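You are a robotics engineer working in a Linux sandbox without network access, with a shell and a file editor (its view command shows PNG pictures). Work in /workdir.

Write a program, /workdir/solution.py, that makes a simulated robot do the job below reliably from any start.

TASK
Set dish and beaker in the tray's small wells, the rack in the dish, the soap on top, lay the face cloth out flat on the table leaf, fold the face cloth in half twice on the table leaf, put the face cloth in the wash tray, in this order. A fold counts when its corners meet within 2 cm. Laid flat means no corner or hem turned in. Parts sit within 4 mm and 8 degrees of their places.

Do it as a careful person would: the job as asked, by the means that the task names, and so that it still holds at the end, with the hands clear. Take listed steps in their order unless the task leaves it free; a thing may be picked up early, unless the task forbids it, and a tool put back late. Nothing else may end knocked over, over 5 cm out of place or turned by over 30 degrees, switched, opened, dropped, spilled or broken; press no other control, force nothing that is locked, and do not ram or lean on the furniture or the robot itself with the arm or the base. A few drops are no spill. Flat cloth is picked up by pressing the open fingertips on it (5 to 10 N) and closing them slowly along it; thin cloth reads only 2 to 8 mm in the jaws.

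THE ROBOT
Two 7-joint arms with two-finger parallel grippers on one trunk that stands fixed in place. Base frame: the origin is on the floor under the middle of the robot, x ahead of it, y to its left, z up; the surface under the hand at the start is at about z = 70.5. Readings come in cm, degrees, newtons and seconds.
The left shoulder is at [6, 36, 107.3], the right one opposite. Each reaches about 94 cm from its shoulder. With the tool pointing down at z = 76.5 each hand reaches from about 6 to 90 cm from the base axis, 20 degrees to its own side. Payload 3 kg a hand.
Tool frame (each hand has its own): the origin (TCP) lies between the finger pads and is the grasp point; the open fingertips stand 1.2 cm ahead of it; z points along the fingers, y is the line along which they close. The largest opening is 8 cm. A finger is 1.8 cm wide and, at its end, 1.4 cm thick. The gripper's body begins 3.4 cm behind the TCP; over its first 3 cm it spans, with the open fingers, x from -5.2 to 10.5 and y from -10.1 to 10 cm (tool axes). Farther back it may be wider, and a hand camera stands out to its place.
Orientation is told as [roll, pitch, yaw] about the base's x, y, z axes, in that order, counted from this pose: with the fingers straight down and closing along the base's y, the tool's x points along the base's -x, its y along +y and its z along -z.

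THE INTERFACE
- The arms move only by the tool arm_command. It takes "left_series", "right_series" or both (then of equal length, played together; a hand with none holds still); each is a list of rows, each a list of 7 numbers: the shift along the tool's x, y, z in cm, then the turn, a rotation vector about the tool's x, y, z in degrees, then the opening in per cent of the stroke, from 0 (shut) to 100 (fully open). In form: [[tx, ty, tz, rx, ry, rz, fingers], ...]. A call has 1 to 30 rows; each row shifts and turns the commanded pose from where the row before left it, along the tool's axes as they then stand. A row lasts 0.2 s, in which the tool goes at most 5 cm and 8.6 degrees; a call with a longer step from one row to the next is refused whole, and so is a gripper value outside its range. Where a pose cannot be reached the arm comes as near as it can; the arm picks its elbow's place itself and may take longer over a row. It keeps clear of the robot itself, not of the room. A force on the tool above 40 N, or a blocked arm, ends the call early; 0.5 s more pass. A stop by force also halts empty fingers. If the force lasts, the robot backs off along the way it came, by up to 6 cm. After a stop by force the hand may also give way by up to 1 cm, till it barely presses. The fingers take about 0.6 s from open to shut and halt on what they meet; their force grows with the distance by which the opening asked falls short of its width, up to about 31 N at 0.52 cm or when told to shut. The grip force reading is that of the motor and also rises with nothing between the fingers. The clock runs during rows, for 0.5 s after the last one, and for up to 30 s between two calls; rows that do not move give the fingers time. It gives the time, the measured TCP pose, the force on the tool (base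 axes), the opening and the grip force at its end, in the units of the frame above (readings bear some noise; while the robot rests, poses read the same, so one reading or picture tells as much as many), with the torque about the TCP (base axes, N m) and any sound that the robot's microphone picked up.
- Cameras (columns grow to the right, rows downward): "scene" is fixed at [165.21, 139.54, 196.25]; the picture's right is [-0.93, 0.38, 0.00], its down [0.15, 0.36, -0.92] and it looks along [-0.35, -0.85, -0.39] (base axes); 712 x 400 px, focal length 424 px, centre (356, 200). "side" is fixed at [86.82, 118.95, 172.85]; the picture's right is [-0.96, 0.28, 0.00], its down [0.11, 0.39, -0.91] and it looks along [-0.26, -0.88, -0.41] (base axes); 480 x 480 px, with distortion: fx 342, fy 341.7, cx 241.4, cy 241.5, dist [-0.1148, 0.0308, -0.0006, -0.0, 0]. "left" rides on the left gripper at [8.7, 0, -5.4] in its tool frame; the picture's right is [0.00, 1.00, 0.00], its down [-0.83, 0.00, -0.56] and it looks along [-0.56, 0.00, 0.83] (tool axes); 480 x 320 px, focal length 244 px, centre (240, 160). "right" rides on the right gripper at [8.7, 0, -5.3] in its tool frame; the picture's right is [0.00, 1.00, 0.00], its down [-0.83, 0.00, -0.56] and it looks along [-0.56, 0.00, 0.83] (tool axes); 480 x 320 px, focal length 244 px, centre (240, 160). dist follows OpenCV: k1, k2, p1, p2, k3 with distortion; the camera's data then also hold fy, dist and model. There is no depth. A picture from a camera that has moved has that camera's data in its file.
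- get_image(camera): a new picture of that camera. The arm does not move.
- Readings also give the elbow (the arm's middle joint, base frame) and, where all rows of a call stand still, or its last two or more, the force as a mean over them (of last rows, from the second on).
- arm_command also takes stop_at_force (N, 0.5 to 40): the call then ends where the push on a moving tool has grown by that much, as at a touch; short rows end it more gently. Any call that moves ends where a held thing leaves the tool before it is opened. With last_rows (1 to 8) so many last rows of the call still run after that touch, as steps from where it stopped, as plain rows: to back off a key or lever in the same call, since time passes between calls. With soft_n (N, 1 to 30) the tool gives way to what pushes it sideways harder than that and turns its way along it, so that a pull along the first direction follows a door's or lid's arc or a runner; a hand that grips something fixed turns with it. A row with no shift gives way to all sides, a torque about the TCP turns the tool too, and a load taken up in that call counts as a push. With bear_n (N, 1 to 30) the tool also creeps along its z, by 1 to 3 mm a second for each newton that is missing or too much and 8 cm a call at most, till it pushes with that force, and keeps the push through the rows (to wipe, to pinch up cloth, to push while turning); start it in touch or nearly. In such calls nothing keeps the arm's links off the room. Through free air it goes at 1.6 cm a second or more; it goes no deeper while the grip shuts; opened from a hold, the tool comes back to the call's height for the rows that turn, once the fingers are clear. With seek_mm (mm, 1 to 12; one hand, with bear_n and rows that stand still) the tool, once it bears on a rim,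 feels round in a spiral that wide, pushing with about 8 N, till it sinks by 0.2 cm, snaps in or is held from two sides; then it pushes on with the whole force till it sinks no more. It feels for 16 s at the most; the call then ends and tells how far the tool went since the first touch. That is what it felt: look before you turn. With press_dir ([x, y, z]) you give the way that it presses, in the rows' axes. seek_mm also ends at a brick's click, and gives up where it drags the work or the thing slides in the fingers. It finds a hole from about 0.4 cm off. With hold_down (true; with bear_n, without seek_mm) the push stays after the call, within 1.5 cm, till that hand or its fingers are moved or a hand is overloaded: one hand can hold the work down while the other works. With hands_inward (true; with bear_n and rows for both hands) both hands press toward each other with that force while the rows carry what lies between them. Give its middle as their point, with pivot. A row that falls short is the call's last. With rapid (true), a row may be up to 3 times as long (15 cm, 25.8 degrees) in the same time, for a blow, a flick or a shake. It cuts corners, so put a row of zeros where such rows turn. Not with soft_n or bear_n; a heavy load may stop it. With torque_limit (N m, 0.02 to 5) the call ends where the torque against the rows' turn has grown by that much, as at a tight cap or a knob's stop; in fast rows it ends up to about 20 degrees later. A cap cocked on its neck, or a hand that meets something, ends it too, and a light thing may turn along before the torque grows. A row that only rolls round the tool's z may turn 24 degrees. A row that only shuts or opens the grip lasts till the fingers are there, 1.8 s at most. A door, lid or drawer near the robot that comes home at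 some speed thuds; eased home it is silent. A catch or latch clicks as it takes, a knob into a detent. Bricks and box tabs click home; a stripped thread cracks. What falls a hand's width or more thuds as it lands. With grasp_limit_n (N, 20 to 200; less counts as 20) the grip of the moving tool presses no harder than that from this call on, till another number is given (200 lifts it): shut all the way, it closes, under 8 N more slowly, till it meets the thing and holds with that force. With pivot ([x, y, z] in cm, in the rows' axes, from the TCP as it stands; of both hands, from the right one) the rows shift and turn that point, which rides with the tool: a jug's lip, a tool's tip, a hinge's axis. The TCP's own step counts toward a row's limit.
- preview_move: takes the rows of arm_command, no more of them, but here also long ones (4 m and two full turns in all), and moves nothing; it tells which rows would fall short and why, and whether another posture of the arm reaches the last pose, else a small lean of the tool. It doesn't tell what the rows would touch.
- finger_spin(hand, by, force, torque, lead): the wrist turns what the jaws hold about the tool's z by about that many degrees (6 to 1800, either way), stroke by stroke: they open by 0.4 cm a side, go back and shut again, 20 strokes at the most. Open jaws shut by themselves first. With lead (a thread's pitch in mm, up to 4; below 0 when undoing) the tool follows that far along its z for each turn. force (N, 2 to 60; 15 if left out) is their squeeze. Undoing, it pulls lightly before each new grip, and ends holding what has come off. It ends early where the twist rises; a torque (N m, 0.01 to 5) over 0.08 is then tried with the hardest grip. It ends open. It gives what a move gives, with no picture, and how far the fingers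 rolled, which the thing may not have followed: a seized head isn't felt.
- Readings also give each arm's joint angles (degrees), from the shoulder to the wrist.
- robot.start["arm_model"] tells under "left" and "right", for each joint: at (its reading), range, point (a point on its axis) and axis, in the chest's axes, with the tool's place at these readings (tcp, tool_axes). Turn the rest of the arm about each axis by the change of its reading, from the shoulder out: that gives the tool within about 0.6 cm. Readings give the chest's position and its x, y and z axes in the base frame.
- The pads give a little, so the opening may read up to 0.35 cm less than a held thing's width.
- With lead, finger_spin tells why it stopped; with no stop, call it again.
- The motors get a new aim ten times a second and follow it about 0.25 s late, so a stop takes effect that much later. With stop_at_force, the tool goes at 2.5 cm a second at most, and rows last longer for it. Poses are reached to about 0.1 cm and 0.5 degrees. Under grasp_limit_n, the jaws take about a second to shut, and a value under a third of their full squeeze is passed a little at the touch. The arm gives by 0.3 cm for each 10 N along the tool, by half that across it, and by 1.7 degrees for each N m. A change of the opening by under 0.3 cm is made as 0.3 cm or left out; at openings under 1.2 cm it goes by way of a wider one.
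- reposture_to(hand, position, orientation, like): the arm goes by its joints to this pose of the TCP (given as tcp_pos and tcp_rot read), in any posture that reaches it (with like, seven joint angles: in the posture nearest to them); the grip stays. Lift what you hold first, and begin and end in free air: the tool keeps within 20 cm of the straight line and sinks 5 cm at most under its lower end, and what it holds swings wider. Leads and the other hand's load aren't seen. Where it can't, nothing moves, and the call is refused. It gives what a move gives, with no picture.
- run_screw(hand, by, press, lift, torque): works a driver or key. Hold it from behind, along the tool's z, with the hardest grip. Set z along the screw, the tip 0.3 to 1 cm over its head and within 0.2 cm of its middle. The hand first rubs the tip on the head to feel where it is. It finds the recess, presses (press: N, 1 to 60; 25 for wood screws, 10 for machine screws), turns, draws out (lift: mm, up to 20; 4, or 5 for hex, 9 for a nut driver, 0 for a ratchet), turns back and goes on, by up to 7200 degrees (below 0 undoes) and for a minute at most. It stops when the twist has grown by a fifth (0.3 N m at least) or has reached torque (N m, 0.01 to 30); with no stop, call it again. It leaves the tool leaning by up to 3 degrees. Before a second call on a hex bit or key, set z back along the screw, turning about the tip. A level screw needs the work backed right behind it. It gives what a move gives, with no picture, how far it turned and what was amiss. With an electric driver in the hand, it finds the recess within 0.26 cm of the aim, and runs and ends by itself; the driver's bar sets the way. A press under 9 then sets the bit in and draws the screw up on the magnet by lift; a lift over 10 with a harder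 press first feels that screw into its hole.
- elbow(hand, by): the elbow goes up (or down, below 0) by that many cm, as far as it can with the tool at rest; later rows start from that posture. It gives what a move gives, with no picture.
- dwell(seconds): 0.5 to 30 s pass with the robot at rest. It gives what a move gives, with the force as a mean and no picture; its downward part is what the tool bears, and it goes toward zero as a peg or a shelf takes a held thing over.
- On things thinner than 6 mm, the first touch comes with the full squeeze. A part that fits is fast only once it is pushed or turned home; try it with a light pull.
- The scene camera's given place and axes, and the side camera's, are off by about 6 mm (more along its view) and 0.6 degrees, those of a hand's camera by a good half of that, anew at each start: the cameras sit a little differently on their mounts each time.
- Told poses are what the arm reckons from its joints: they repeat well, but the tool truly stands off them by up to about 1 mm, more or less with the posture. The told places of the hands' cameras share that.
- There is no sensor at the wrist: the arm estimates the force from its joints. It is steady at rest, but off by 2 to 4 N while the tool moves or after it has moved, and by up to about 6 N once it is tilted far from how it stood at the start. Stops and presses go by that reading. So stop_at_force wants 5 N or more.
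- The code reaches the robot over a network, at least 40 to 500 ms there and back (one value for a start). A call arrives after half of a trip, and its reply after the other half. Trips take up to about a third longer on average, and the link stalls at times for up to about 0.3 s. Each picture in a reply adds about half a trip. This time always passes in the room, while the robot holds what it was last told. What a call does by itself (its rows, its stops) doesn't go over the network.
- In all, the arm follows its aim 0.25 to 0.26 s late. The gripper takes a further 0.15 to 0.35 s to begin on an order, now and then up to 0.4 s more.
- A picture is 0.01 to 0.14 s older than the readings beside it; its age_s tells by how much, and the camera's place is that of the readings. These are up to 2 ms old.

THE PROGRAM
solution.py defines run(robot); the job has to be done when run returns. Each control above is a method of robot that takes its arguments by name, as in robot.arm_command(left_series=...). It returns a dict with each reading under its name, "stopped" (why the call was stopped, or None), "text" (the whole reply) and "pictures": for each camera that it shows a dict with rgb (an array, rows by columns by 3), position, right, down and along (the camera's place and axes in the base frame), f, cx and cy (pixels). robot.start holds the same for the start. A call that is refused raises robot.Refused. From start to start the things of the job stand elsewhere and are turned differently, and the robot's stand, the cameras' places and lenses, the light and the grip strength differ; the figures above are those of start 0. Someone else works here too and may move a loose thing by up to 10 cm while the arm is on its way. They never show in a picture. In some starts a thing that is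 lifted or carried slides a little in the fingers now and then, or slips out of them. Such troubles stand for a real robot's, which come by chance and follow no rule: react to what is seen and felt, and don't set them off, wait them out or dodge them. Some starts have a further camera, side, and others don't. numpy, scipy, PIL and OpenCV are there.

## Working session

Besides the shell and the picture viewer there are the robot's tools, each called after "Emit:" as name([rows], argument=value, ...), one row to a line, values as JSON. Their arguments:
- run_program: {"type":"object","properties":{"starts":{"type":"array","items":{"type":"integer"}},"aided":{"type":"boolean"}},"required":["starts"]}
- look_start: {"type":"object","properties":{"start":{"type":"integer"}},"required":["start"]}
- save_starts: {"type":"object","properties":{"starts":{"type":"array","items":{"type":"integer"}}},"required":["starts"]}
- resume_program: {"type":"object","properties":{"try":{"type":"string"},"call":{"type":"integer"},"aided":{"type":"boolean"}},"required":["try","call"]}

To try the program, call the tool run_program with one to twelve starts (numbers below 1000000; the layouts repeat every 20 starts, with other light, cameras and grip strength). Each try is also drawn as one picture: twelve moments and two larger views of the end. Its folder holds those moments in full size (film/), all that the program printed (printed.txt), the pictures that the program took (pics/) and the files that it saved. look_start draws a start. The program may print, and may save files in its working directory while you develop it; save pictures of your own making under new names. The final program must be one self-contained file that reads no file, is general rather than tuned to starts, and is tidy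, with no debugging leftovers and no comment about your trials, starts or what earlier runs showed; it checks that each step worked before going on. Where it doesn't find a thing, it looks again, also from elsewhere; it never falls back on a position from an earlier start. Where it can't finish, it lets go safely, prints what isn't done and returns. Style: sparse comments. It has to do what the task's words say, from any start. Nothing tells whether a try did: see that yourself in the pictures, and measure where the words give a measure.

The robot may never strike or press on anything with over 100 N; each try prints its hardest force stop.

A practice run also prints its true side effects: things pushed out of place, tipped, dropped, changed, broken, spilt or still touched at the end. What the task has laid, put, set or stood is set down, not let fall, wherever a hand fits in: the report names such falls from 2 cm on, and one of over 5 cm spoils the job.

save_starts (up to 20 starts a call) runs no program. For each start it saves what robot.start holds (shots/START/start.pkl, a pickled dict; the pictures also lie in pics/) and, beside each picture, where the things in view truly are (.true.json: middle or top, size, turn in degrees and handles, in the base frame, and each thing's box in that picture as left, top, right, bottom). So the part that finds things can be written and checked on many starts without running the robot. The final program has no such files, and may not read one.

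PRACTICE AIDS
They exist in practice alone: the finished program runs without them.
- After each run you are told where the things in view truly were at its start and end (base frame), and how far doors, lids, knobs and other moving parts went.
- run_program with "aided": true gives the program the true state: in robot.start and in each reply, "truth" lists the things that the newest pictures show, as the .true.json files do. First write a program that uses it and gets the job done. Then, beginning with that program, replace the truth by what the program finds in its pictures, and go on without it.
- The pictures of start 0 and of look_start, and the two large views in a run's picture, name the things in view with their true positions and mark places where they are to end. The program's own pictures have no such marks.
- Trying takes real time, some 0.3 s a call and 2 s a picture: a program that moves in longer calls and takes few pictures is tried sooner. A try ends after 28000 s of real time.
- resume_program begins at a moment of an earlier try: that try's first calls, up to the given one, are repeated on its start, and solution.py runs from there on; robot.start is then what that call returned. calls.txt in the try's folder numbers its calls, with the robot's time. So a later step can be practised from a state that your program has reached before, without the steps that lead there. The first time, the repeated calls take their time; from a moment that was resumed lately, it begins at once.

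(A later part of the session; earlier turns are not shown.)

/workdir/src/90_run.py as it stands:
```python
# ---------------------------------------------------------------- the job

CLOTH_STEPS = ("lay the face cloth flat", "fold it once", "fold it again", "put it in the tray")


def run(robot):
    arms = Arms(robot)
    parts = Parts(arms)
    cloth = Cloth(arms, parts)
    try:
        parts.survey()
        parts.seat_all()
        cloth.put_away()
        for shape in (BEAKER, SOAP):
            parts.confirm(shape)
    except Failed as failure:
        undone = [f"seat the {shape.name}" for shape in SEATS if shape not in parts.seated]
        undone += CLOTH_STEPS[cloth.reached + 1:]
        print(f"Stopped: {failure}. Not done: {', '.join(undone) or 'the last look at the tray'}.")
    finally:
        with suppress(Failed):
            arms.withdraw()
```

```bash
cd /workdir; cat f.sh; wc -l src/*.py; grep -n "ruck" src/*.py
```

```text
#!/bin/sh
cd /workdir/src && cat 00_head.py 10_vision.py 20_motion.py 30_parts.py 40_cloth.py 90_run.py > ../solution.py && python3 -m py_compile ../solution.py
   112 src/00_head.py
   290 src/10_vision.py
   214 src/20_motion.py
   410 src/30_parts.py
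   576 src/40_cloth.py
    22 src/90_run.py
    56 src/base0.py
    29 src/clog.py
    31 src/devwrap.py
    33 src/e1.py
    17 src/e10.py
     1 src/e11.py
    30 src/e12.py
    17 src/e13.py
    31 src/e14.py
    24 src/e15.py
    31 src/e16.py
    24 src/e2.py
     9 src/e20.py
    16 src/e21.py
    17 src/e22.py
    24 src/e3.py
    30 src/e4.py
    21 src/e5.py
    41 src/e6.py
    23 src/e7.py
    18 src/e8.py
    20 src/e9.py
     9 src/ecommon.py
     5 src/r0.py
    35 src/w1.py
     8 src/w2.py
    19 src/w3.py
  2243 total
src/40_cloth.py:44:        self.rucked = self.shadow_area(views, z)
src/40_cloth.py:58:        """The area, well inside the outline, where the light changes as it does at a ruck or a hem."""
src/40_cloth.py:256:            return STOWED if STOWED in fits and misfit < 2 and patch.rucked < 8 else None
src/40_cloth.py:260:            if stage in fits and misfit < 1.3 and patch.rucked < 2.5 and abs(patch.area - area) < 6 + 0.033 * area:
src/clog.py:12:    q,m=r.quad(); return ['n%d'%s.arms.n,'area %d'%r.area,q.round(1).tolist(),side_lengths(q).round(1).tolist(),'misfit %.1f ruck %.1f'%(m,r.rucked),'stage',s.stage(r),'TRUE',tcs(s.arms)]
src/e14.py:31:    cl.let_go(['right'],pin); cl.middle=quad.mean(0)-6*left; P=cl.overview(4); print('end b,in,out',rel(),'ruck %.1f'%P.rucked,cl.stage(P))
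src/e15.py:24:    cl.let_go(['right'],pin); cl.middle=mid+3*left; P=cl.overview(4); print('end Bl,Ar,Br',rel(),'ruck %.1f'%P.rucked,cl.stage(P),side_lengths(P.quad()[0]).round(1),round(P.area))
src/e16.py:31:    cl.middle=quad.mean(0)-6*left; P=cl.overview(4); print('end b,in,out',*rel(),'ruck %.1f'%P.rucked,cl.stage(P))
```

```bash
cd /workdir; cat src/40_cloth.py src/90_run.py
```

```text
# ---------------------------------------------------------------- the face cloth: seeing it

CLOTH_SIDE = 29.7
LAYER = 0.4

# A point of the cloth's outline: `along` is its place on the way round, `flaw` grows
# the less it looks like one of the cloth's own corners lying flat.
Corner = namedtuple("Corner", "tip outward angle along flaw")


def line_through(points):
    middle = points.mean(axis=0)
    way = np.linalg.svd(points - middle)[2][0]
    return middle, way * np.sign(way @ (points[-1] - points[0]) or 1)


def meeting(first, second):
    """Where two lines, each a point and a direction, cross."""
    normal = across(second[1])
    return first[0] + first[1] * ((second[0] - first[0]) @ normal) / (first[1] @ normal or 1e-9)


class Patch:
    """The cloth's outline at height z, as far as the views agree on it."""

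    SPACING = 0.25

    def __init__(self, views, low, high, z):
        self.grid = grid = Grid(low, high, 0.15)
        green, seen = grid.merge(views, z, lambda v: v.colour("green"))
        green = cv2.GaussianBlur((green * (seen > 0.5)).astype(np.float32), (0, 0), 1)
        solid = (green > np.where(seen > 1.5, 0.62, 0.5)).astype(np.uint8)
        contours = cv2.findContours(solid, cv2.RETR_EXTERNAL, cv2.CHAIN_APPROX_NONE)[0]
        contour = max(contours, key=cv2.contourArea, default=np.zeros((1, 1, 2), np.int32))
        self.mask = cv2.fillPoly(np.zeros_like(solid), [contour], 1) > 0
        self.area = self.mask.sum() * grid.step ** 2
        self.middle = grid.xy[self.mask].mean(axis=0)
        self.whole = bool((seen[ndimage.binary_dilation(self.mask, iterations=4)] > 0.5).all())
        first, last = (grid.merge([view], z, lambda v: v.colour("green"))[0] for view in (views[0], views[-1]))
        self.parallax = abs(first - last) * (seen > 1.9)
        light = np.log(grid.merge(views, z, lambda v: v.smooth[..., 1])[0] + 0.02).astype(np.float32)
        self.shading = cv2.GaussianBlur(light, (0, 0), 1.5)
        self.inner = ndimage.binary_erosion(self.mask, iterations=5)
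        self.rucked = self.shadow_area(views, z)

        points = ndimage.gaussian_filter1d(grid.low + grid.step * contour[:, 0, ::-1], 1.5, axis=0, mode="wrap")
        if (across(points.T).T * np.roll(points, -1, axis=0)).sum() < 0:
            points = points[::-1]
        closed = np.vstack([points, points[:1]])
        way = np.r_[0, np.cumsum(np.linalg.norm(np.diff(closed, axis=0), axis=1))]
        self.length = way[-1]
        self.along = np.arange(0, self.length + 1e-6, self.SPACING)
        self.points = np.c_[np.interp(self.along, way, closed[:, 0]), np.interp(self.along, way, closed[:, 1])]
        back, ahead = self.points - self.point(self.along - 1.25), self.point(self.along + 1.25) - self.points
        self.bend = np.degrees(np.arctan2((across(back.T).T * ahead).sum(axis=1), (back * ahead).sum(axis=1)))

    def shadow_area(self, views, z):
        """The area, well inside the outline, where the light changes as it does at a ruck or a hem."""
        steep = False
        for view in views:
            light, seen = self.grid.merge([view], z, lambda v: v.smooth[..., 1])
            slope = ndimage.gaussian_gradient_magnitude(np.log(light + 0.02), 1.5) / self.grid.step
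            steep |= (slope > 0.33) & (ndimage.minimum_filter(seen, 11) > 0.99)
        return (steep & ndimage.binary_erosion(self.mask, iterations=13)).sum() * self.grid.step ** 2

    def point(self, along):
        return self.points[np.round(np.asarray(along) / self.SPACING).astype(int) % len(self.points)]

    def features(self, along):
        """The outline near a place, read as two straight sides that meet."""
        spot = self.point(along)
        sides = [self.point(along + sign * np.linspace(0.8, 3.8, 13)) for sign in (-1, 1)]
        lines = [line_through(side) for side in sides]
        angle = (heading(lines[0][1]) - heading(lines[1][1])) % 360
        tip = meeting(*lines) if 35 < angle < 135 else spot
        wavy = max(abs((side - middle) @ across(way)).max() for side, (middle, way) in zip(sides, lines))
        radius = np.linalg.norm(self.grid.xy - spot, axis=2)
        raised = self.parallax[radius < 3.5].sum() * self.grid.step ** 2 / 7
        shades = self.shading[self.inner & (radius < 4.5)]
        return (tip if dist(tip, spot) < 0.9 else spot, -direction(heading(lines[1][1]) + angle / 2), angle,
                dist(tip, spot), wavy, raised, shades.std() if len(shades) > 20 else 0.3)

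    def corner_at(self, along):
        tip, outward, angle, blunt, wavy, raised, uneven = self.features(along)
        flaw = (min(max(abs(angle - 88) - 8, 0) / 15, 2.5) + 2 * min(max(blunt - 0.6, 0), 0.7)
                + 4 * max(wavy - 0.12, 0) + 2 * max(raised - 0.2, 0) + 6 * max(uneven - 0.06, 0))
        return Corner(tip, outward, angle, along, flaw)

    def corners(self):
        bend = ndimage.gaussian_filter1d(self.bend, 1, mode="wrap")
        peaks = (bend == ndimage.maximum_filter1d(bend, 15, mode="wrap")) & (bend > 35)
        return [self.corner_at(along) for along in self.along[peaks]]

    def holds(self):
        """The corners, and points along the rest of the outline, that could be pinched."""
        corners = self.corners()
        others = [self.corner_at(along) for along in np.arange(0, self.length, 2.0)
                  if all(abs(wrap(along - corner.along, self.length)) > 3.5 for corner in corners)]
        return corners, [point for point in others if point.angle < 200]

    def kinks(self, first, second):
        """The length of the shorter way round between two corners, and its sharpest bend."""
        span = wrap(second.along - first.along, self.length)
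        inside = abs(wrap(self.along - first.along - span / 2, self.length)) < abs(span) / 2 - 2.5
        return abs(span), abs(self.bend[inside]).max(initial=0)

    def quad(self):
        """The corners of the four-sided figure that fits the outline, and the worst misfit.

        They run near left, near right, far right, far left.
        """
        box = cv2.boxPoints(cv2.minAreaRect(self.points.astype(np.float32))).astype(float)
        box = np.array(sorted(box, key=lambda p: (heading(p - box.mean(axis=0)) - 90) % 360))
        for _ in range(2):
            lines = []
            for start, end in zip(box, np.roll(box, -1, axis=0)):
                way, length = unit(end - start), dist(start, end)
                place, depth = (self.points - start) @ way, (self.points - start) @ across(way)
                near = (abs(place - length / 2) < length / 2 - 1.2) & (depth < 3)
                lines.append(line_through(self.points[near]) if near.sum() > 5 else (start, way))
            box = np.array([meeting(lines[k - 1], lines[k]) for k in range(4)])
        rim = np.linspace(box, np.roll(box, -1, axis=0), 40).reshape(-1, 1, 2)
        gaps = np.linalg.norm(rim - self.points, axis=2)
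        return box, max(gaps.min(axis=1).max(), gaps.min(axis=0).max())


def side_lengths(quad):
    """Of the near, right, far and left sides."""
    return np.linalg.norm(np.roll(quad, -1, axis=0) - quad, axis=1)


# ---------------------------------------------------------------- the face cloth: handling it

# How far in from the edge a pinch is made, how wide it starts, through how many layers,
# and the least gap that they leave between the jaws.
Pinch = namedtuple("Pinch", "inset opening layers thickness")
CORNER_PINCH = Pinch(2.2, 3.8, 1, 0.26)
TOP_PINCH = Pinch(2.2, 3.3, 1, 0.26)
HEM_PINCH = Pinch(1.7, 3.8, 1, 0.26)
END_PINCH = Pinch(2.6, 4.2, 2, 0.78)
SPINE_PINCH = Pinch(3.9, 6.5, 4, 1.4)
TOUCH = TABLE + TIP + 0.3
# The stages of the work; at each, the outline's near, right, far and left sides, and their play.
# The hem that the cloth was laid by lies a little short, so it belongs far: inside the folds.
FLAT, HALVED, QUARTERED, STOWED = range(4)
OUTLINES = {FLAT: (29.9, 29.2, 28.9, 29.2), HALVED: (30.0, 15.0) * 2,
            QUARTERED: (15.1, 15.1, 14.8, 15.1), STOWED: (14.3, 15.2) * 2}
PLAY = {FLAT: 0.85, HALVED: 1.6, QUARTERED: 1.25, STOWED: 2.2}
# The gripper's body and its camera reach about 3 cm beyond these points of the tool frame.
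BODY_CORE = np.array([(0, y, 0) for y in (-7.2, -3.6, 0, 3.6, 7.2)] + [(7.5, 0, 0)])
TAUT_WIDTH = 25.5
# The hands' way as they lay the cloth: along the sweep from the leaf's middle, and height.
# The level stretch drags the lower hem a little, so that it trails instead of tucking under.
HANGING = (-20.0, 32.0)
SWEEP = ((-18.5, 26.0), (-10.5, 25.2), (-2.3, 19.5), (6.3, 10.3), (10.7, 5.0), (13.4, 2.3))


def widened(pinch, extra):
    return pinch._replace(inset=pinch.inset + extra / 2, opening=pinch.opening + extra)


def facing(outward):
    """Tool axes that close across this direction, with the camera on its side."""
    return tool_axes(heading(outward) + 180)


def corner_grip(hand, corner, pinch=CORNER_PINCH):
    """The tool pose that pinches up a ridge along a corner's diagonal."""
    axes = facing(corner.outward)
    return leant(hand, at(corner.tip - pinch.inset * corner.outward, TOUCH), axes, axes[:, 1])


def elbow_room(poses):
    """The room to spare, seen from above, between the two arms and between the two hands."""
    def gap(left, right):
        return np.linalg.norm(left[:, None, :2] - right[:, :2], axis=2).min()

    arms = (np.linspace(shoulder(hand), position, 30) for hand, (position, _) in poses.items())
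    bodies = (position + BODY_CORE @ axes.T for position, axes in poses.values())
    return min(gap(*arms) - 15.5, gap(*bodies) - 9)


def swing(starts, ends):
    """Paths for both hands from one pair of poses to another, bent apart where they would meet."""
    paths = {hand: [] for hand in HANDS}
    for share in np.linspace(0, 1, 9):
        poses = {hand: blend(hand, starts[hand], ends[hand], share) for hand in HANDS}
        apart = unit(poses["left"][0] - poses["right"][0]) * max(-elbow_room(poses), 0) / 2
        for hand, (position, axes) in poses.items():
            paths[hand].append((position + SIDE[hand] * apart, axes))
    return paths


def sweep_way(left, right, middle):
    """1 if cloth held at these two points is laid away from the robot with its face up, else -1."""
    return 1 if across(left - right) @ (middle - right) > 0 else -1


def arch(start, end, height):
    """Points of a half wave from one point over to another."""
    angles = np.linspace(0, np.pi, 11)[1:]
    shares = (1 - np.cos(angles)) / 4 + angles / (2 * np.pi)
    return start + np.outer(shares, end - start) + np.outer(height * np.sin(angles), UP)


class Cloth:
    """Spreads, folds and stows the face cloth."""

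    def __init__(self, arms, parts):
        self.arms, self.parts = arms, parts
        self.middle = None
        self.reached = -1
        self.released = []
        self.crease_side = 0

    @property
    def home(self):
        """The middle of the place on the leaf where the cloth is spread."""
        return np.array([self.parts.leaf_x, self.parts.tray.foot[1] - 35])

    @property
    def well(self):
        return self.parts.tray.point([*LARGE_WELL, 0])[:2]

    # ---- looking

    def views_of(self, spot, distance):
        """Pictures of a spot from both sides."""
        arms, target = self.arms, at(spot + (0.5, 0), TABLE)
        arms.opening.update(left=STROKE, right=STROKE)
        poses = {hand: vantage(hand, target, distance, 0, NADIR_PITCH, -SIDE[hand] * 26) for hand in HANDS}
        arms.reach(poses)
        return [arms.look(hand) for hand in HANDS]

    def overview(self, layers=1):
        """Find the whole cloth, first where it was last seen."""
        for spot in (self.middle, self.home, self.home - (0, 30), self.home + (0, 20)):
            for _ in range(2):
                patch = Patch(self.views_of(spot, 42), spot - 40, spot + 40, TABLE + 0.3 + (layers - 1) * LAYER / 2)
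                if patch.area < 60:
                    break
                if patch.whole and dist(patch.middle, spot) < 12:
                    self.middle = patch.middle
                    return patch
                spot = patch.middle
        raise Failed("the face cloth was not found")

    def close_up(self, hand, spot, layers=1):
        return Patch([self.arms.look(hand)], spot - 12, spot + 12, TABLE + 0.3 + (layers - 1) * LAYER / 2)

    def stage(self, patch):
        """How far the work on the cloth has come; None if it lies in no neat shape."""
        quad, misfit = patch.quad()
        fits = [stage for stage, sides in OUTLINES.items() if abs(side_lengths(quad) - sides).max() < PLAY[stage]]
        if abs(quad - self.well).max() < 10:
            return STOWED if STOWED in fits and misfit < 2 and patch.rucked < 8 else None
        on_leaf = abs(quad[:, 0] - self.home[0]).max() < 18.5 and quad[:, 1].max() < self.home[1] + 17
        for stage in (FLAT, HALVED, QUARTERED) if on_leaf else (QUARTERED,):
            area = OUTLINES[stage][0] * OUTLINES[stage][1]
            if stage in fits and misfit < 1.3 and patch.rucked < 2.5 and abs(patch.area - area) < 6 + 0.033 * area:
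                return stage
        return None

    # ---- gripping

    def hover(self, grips, pinch):
        self.arms.opening.update({hand: pinch.opening for hand in grips})
        goals = {hand: parked(hand) for hand in HANDS}
        goals.update({hand: (position + 8 * UP, axes) for hand, (position, axes) in grips.items()})
        return self.arms.reach(goals)

    def pinch(self, grips, pinch, inward):
        """Press the open fingertips on the cloth and close them along it; whether all hands hold it.

        The hands give way inward as they close, so that the rest of the cloth stays where it is.
        """
        arms, rise = self.arms, (pinch.layers - 1) * LAYER + 0.6
        arms.move({hand: [(position + (rise + 2.5) * UP, axes)] for hand, (position, axes) in grips.items()}, speed=2)
        arms.move({hand: [(position + rise * UP, axes)] for hand, (position, axes) in grips.items()},
                  speed=0.5, ease=0, stop_at_force=12)
        for _ in range(4):
            arms.grip({hand: pinch.opening for hand in grips}, rows=5, bear_n=7)
            on_cloth = all(arms.pose(hand)[0][2] > TABLE + TIP + 0.09 for hand in grips)
            if not on_cloth or all(arms.force(hand)[2] > 3.5 for hand in grips):
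                break
        if on_cloth:
            stroke = (pinch.opening - 0.5 * pinch.layers) / 2
            drift = {hand: at(inward[hand], 0) * abs(axes[:2, 1] @ inward[hand]) * stroke
                     for hand, (_, axes) in grips.items()}
            arms.grip({hand: 1.0 + 0.4 * pinch.layers for hand in grips}, rows=6, drift=drift, bear_n=7)
            for _ in range(3):
                if arms.grip({hand: 0 for hand in grips}, rows=3, bear_n=7):
                    break
            if all(arms.gap(hand) > pinch.thickness for hand in grips):
                return True
        self.let_go(grips, pinch)
        return False

    def take_corners(self, corners, inward, pinch, grip=corner_grip):
< truncated lines 300-313 >
..., inward)

    def seize(self, corners, inward, pinch):
        """Take corners; after a miss, once more with a wider pinch."""
        return any(self.take_corners(corners, inward, widened(pinch, extra)) for extra in (0, 0.7))

    def let_go(self, hands, pinch):
        self.released = [self.arms.pose(hand)[0] for hand in hands]
        if any(self.arms.opening[hand] < pinch.opening - 0.8 for hand in hands):
            self.arms.grip({hand: pinch.opening - 0.8 for hand in hands}, rows=1)
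        self.arms.shift({hand: 7 * UP for hand in hands}, speed=2)

    def carry(self, paths, pinch, speed=2.2, settle=0):
        """Move the pinched cloth. If that ends early, set down what is still held."""
        arms = self.arms
        if arms.move(paths, speed=speed, settle=settle) and all(arms.gap(hand) > 0.15 for hand in paths):
            return True
        goals = {}
        for hand in paths:
            position, axes = arms.pose(hand)
            if arms.gap(hand) > 0.15:
                spot = self.on_leaf(position[:2]) if position[2] > TABLE + 10 else position
                goals[hand] = [(at(spot, min(position[2], TOUCH + 3)), axes)]
        if goals:
            arms.move(goals, speed=2.2)
        self.let_go(paths, pinch)
        return False

    def on_leaf(self, spot):
        return np.clip(spot, self.home - (9, 25), self.home + (9, 12))

    # ---- spreading

    def grip_cost(self, hand, corner):
        """Endless where the pinch would be off the leaf or too near the seated parts."""
        position, axes = corner_grip(hand, corner)
        tall = [self.parts.seat_pose(shape).foot for shape in (BEAKER, SOAP)]
        room = min(dist(point, spot) for point in position + BODY_CORE @ axes.T for spot in tall)
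        brink = abs(position[0] - self.home[0]) - 15.5
        if brink > 1.8 or room < 8.5:
            return np.inf
        return corner.flaw + 3 * max(strain(hand, position, axes), 0) + max(brink, 0)

    def repeat_cost(self, *corners):
        """Taking hold just where the hands last let go would only repeat that move."""
        return 3.0 * all(any(dist(corner.tip, spot) < 5 for spot in self.released) for corner in corners)

    def on_crease(self, patch, point):
        """Whether a point is on the side where the cloth, if it lies double, was last folded or let go."""
        return patch.area < 560 and self.crease_side * (point.tip[0] - patch.middle[0]) > 3

    def best_hold(self, patch, bias):
        """The hand and the point of the outline for a one-handed move."""
        corners, others = patch.holds()
        options = [(self.grip_cost(hand, point) + self.repeat_cost(point) + bias(hand, point) + toll, hand, point)
                   for points, toll in ((corners, 0), (others, 8)) for hand, point in product(HANDS, points)]
        cost, hand, point = min(options, key=lambda option: option[0])
        if np.isinf(cost):
            raise Failed("the face cloth lies where it cannot be pinched safely")
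        return hand, point

    def best_pair(self, patch):
        """The two points of the outline, by hand, that most likely are the ends of one hem."""
        points = sum(patch.holds(), [])
        holds = [[(point, corner_grip(hand, point), self.grip_cost(hand, point)) for point in points] for hand in HANDS]
        options = []
        for (left, left_grip, left_cost), (right, right_grip, right_cost) in product(*holds):
            room = elbow_room({"left": left_grip, "right": right_grip})
            if room > 1.5:
                span, kink = patch.kinks(left, right)
                cost = min(max(abs(span - CLOTH_SIDE) - 1.5, 0) / 3, 3) + min(max(kink - 20, 0) / 25, 1.5)
                cost += left_cost + right_cost + max(5.5 - room, 0) / 3 + self.repeat_cost(left, right)
                cost += 0.6 * (sweep_way(left.tip, right.tip, patch.middle) < 0)
                cost += 3.0 * (self.on_crease(patch, left) and self.on_crease(patch, right))
                options.append((cost, {"left": left, "right": right}))
        return min(options, key=lambda option: option[0], default=(np.inf, None))

    def pull(self, patch):
        """Draw the likeliest corner out from the heap."""
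        hand, corner = self.best_hold(patch, lambda hand, point: dist(shoulder(hand), point.tip) / 200)
        if not self.seize({hand: corner}, {hand: -corner.outward}, CORNER_PINCH):
            return
        position, axes = self.arms.pose(hand)
        spots = self.home + np.array(list(product(range(-11, 12), range(-22, 14))))
        goal = min(spots, key=lambda spot: dist(spot, position) + 3 * max(strain(hand, at(spot, TOUCH), axes), 0)
                   + 3 * max(dist(position, patch.middle) + 8 - dist(spot, patch.middle), 0))
        path = [position + 3 * UP, at(goal, TOUCH + 3.5), at(goal, TOUCH + 1)]
        if self.carry({hand: [(point, axes) for point in path]}, CORNER_PINCH):
            self.let_go([hand], CORNER_PINCH)
        self.middle = patch.middle + (goal - position[:2]) / 2

    def shake_out(self, patch):
        """Let the cloth hang from the top layer of a corner, then trail it down along the leaf.

        Folding leaves the loose corners at the near right, so that side comes first.
        """
        hand, corner = self.best_hold(patch, lambda hand, point: 2 * (hand == "left") + 0.12 * point.tip.sum())
        if not self.seize({hand: corner}, {hand: -corner.outward}, TOP_PINCH):
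            return
        (position, axes), trailing = self.arms.pose(hand), facing((0, SIDE[hand]))
        lane = [self.home + (-2, -8 + SIDE[hand] * y) for y in range(-18, 21)]
        lane = [spot for spot in lane if strain(hand, at(spot, TABLE + 35), trailing) < 0] or lane[-1:]
        path = [(at(position, TABLE + 22), axes)]
        path += [leant(hand, at(lane[0] + share * (lane[-1] - lane[0]), TABLE + height), trailing)
                 for share, height in ((0, 36), (0.2, 30), (0.6, 17), (1, 2.5))]
        if self.carry({hand: path}, CORNER_PINCH):
            self.let_go([hand], CORNER_PINCH)
        self.middle, self.crease_side = (lane[0] + lane[-1]) / 2, 0

    def lay(self, patch, corners):
        """Lift the cloth by two points, draw it taut between them and sweep it down on the leaf."""
        arms = self.arms
        inward = {hand: unit(corners[OTHER[hand]].tip - corners[hand].tip) for hand in HANDS}
        # A cloth that has been laid down double is taken by its top layer alone.
        if not self.seize(corners, inward, TOP_PINCH if self.crease_side and patch.area < 600 else CORNER_PINCH):
            return
        left, right = (arms.pose(hand)[0][:2] for hand in HANDS)
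        self.crease_side = sweep = sweep_way(left, right, patch.middle)

        def poses(hand, stations):
            early, aside = max(width - 27, 0) / 4, 13 - width * (hand == "right")
            return [leant(hand, at(self.home + (sweep * (way - early * (way + 20) / 17), aside), TABLE + height),
                          facing((sweep, SIDE[hand]))) for way, height in stations]

        def tension():
            return (arms.force("right")[1] - arms.force("left")[1]) / 2

        width = np.clip(dist(left, right), 19.5, TAUT_WIDTH - 1.5)
        lifted = {hand: (at(arms.pose(hand)[0], TABLE + 20), arms.pose(hand)[1]) for hand in HANDS}
        hanging = {hand: poses(hand, [HANGING])[0] for hand in HANDS}
        if not self.carry(swing(lifted, hanging), CORNER_PINCH, speed=3, settle=3):
            return
        slack = min(tension(), 1.5)
        while tension() - slack < 2.2 and width < 37:
            width += 1.0 if width < 27 else 2.0
            if not self.carry({hand: poses(hand, [HANGING]) for hand in HANDS}, CORNER_PINCH, speed=1, settle=2):
                return
        if self.carry({hand: poses(hand, SWEEP) for hand in HANDS}, CORNER_PINCH):
            self.let_go(HANDS, CORNER_PINCH)
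        self.middle = self.home

    def spread(self):
        """Lay the cloth flat, and return its outline."""
        pulls = idle = widest = 0
        for _ in range(40):
            patch = self.overview()
            if self.stage(patch) == FLAT:
                return patch
            idle, widest = 0 if patch.area > widest + 25 else idle + 1, max(widest, patch.area)
            cost, corners = self.best_pair(patch)
            packed = patch.area < 300 and patch.quad()[1] < 1.6
            if packed or idle > 6 or (pulls > 1 and np.isinf(cost)):
                self.shake_out(patch)
                pulls = idle = widest = 0
            elif cost < (np.inf if pulls > 1 or (pulls and idle) or patch.area > 600 else 1.5 + 1.5 * pulls):
                self.lay(patch, corners)
                pulls = 0
            else:
                self.pull(patch)
                pulls += 1
        raise Failed("the face cloth could not be laid flat")

    # ---- folding

    def fold_once(self, patch, extra):
        """Bring the far corners over to the near ones."""
        quad = patch.quad()[0]
        way = (quad[0] + quad[1] - quad[2] - quad[3]) / 2
        ahead, left = -unit(way), unit(quad[0] + quad[3] - quad[1] - quad[2])
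        far = {hand: Corner(tip, unit(ahead + SIDE[hand] * left), 90, 0, 0) for hand, tip in zip(HANDS, quad[:1:-1])}

        def hem_grip(hand, corner, pinch):
            return at(corner.tip - pinch.inset * ahead - 1.6 * SIDE[hand] * left, TOUCH), facing(SIDE[hand] * left)

        if not self.take_corners(far, {hand: -ahead for hand in HANDS}, widened(HEM_PINCH, extra), hem_grip):
            return
        # The top layer is set a little to the right: on the inside of the second fold, it gains that back.
        way += (7.2 + 2 * extra) * ahead - 0.55 * left
        paths = {}
        for hand in HANDS:
            position, axes = self.arms.pose(hand)
            paths[hand] = [(point, axes) for point in arch(position, at(position[:2] + way, TOUCH + 2.6), 10.5)]
        if self.carry(paths, HEM_PINCH):
            self.let_go(HANDS, HEM_PINCH)
        self.middle = quad.mean(axis=0) - 6 * ahead

    def take_side(self, hand, quad, pinch):
        """Pinch the middle of the left side, after a close look at it."""
        spot, outward = (quad[0] + quad[3]) / 2, across(unit(quad[3] + quad[2] - quad[0] - quad[1]))
        axes = facing(across(outward))
        if not self.hover({hand: (at(spot - pinch.inset * outward, TOUCH + 2), axes)}, pinch):
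            return False
        offsets = self.close_up(hand, spot, pinch.layers).points - spot
        beyond = (offsets @ outward)[(abs(offsets @ across(outward)) < 2.5) & (abs(offsets @ outward) < 3)]
        if len(beyond) < 8 or abs(np.median(beyond)) > 1.5:
            return False
        position = at(spot + (np.median(beyond) - pinch.inset) * outward, TOUCH)
        return self.pinch({hand: (position, axes)}, pinch, {hand: -outward})

    def fold_again(self, patch, extra):
        """Bring the left end over to the right one."""
        quad = patch.quad()[0]
        if not self.take_side("right", quad, widened(END_PINCH, extra)):
            return
        position, axes = self.arms.pose("right")
        way = (quad[1] + quad[2] - quad[0] - quad[3]) / 2
        left = -unit(way)
        end = at(position[:2] + way + (8.75 + 1.5 * extra) * left + 0.4 * across(left), TOUCH + 4.4)
        # The hand rolls over with the flap, which would else stay curled back behind the fingers.
        path = [(point, turn(at(across(left), 0), -45 * min((k + 1) / 8, 1)) @ axes)
                for k, point in enumerate(arch(position, end, 9))]
        if self.carry({"right": path}, END_PINCH):
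            self.let_go(["right"], END_PINCH)
        self.middle = quad.mean(axis=0) - 6 * left

    def brush(self, patch):
        """Where the top flap has stayed curled back, stroke it over; returns the new outline."""
        for opening in (STROKE, 0.6):
            quad = patch.quad()[0]
            if self.stage(patch) is not None or abs(side_lengths(quad) - OUTLINES[QUARTERED]).max() > 3:
                break
            end, left = (quad[1] + quad[2]) / 2, unit(quad[0] + quad[3] - quad[1] - quad[2])
            axes = facing(-left)
            path = [(at(end + back * left, TABLE + TIP + height), axes)
                    for back, height in ((11, 4.5), (10, 2.5), (7, 2.5), (4, 4.5), (1, 7))]
            self.arms.opening["right"] = opening
            if self.arms.go("right", path[0]):
                self.arms.move({"right": path[1:]}, speed=2.5)
            patch = self.overview(4)
        return patch

    def stow(self, patch, extra):
        """Take the folded cloth by its spine and slide it over the rim into the large well."""
        self.parts.follow_tray()
        if not self.take_side("left", patch.quad()[0], widened(SPINE_PINCH, extra)):
            return
        position, axes = self.arms.pose("left")
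        path = [(at(position[:2] + (0, y), TABLE + height), axes) for y, height in ((2.5, 5.5), (7, 7))]
        path += [(at(self.well + (0, y), TABLE + height), tool_axes(self.parts.tray.yaw))
                 for y, height in ((-14, 7), (-2, 7), (2.5, 6), (3.7, 3.8))]
        if self.carry({"left": path}, SPINE_PINCH, speed=2):
            self.let_go(["left"], SPINE_PINCH)
        self.middle = self.arms.pose("left")[0][:2] - (0, 3.7)

    def put_away(self):
        """Spread, fold and stow the cloth; where a step goes wrong, begin again."""
        self.middle = self.home + (-6, 4)
        for _ in range(4):
            patch, self.reached, misses = self.spread(), FLAT, 0
            while misses < 4:
                (self.fold_once, self.fold_again, self.stow)[self.reached](patch, 0.3 * misses)
                patch = self.overview(2 if self.reached == FLAT else 4)
                if self.reached == HALVED:
                    patch = self.brush(patch)
                stage = self.stage(patch)
                if stage not in (self.reached, self.reached + 1):
                    break
                self.reached, misses = stage, misses + 1 if stage == self.reached else 0
                if stage == STOWED:
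                    return
            self.reached = -1
        raise Failed("the face cloth could not be folded and stowed")


# ---------------------------------------------------------------- the job

CLOTH_STEPS = ("lay the face cloth flat", "fold it once", "fold it again", "put it in the tray")


def run(robot):
    arms = Arms(robot)
    parts = Parts(arms)
    cloth = Cloth(arms, parts)
    try:
        parts.survey()
        parts.seat_all()
        cloth.put_away()
        for shape in (BEAKER, SOAP):
            parts.confirm(shape)
    except Failed as failure:
        undone = [f"seat the {shape.name}" for shape in SEATS if shape not in parts.seated]
        undone += CLOTH_STEPS[cloth.reached + 1:]
        print(f"Stopped: {failure}. Not done: {', '.join(undone) or 'the last look at the tray'}.")
    finally:
        with suppress(Failed):
            arms.withdraw()
```

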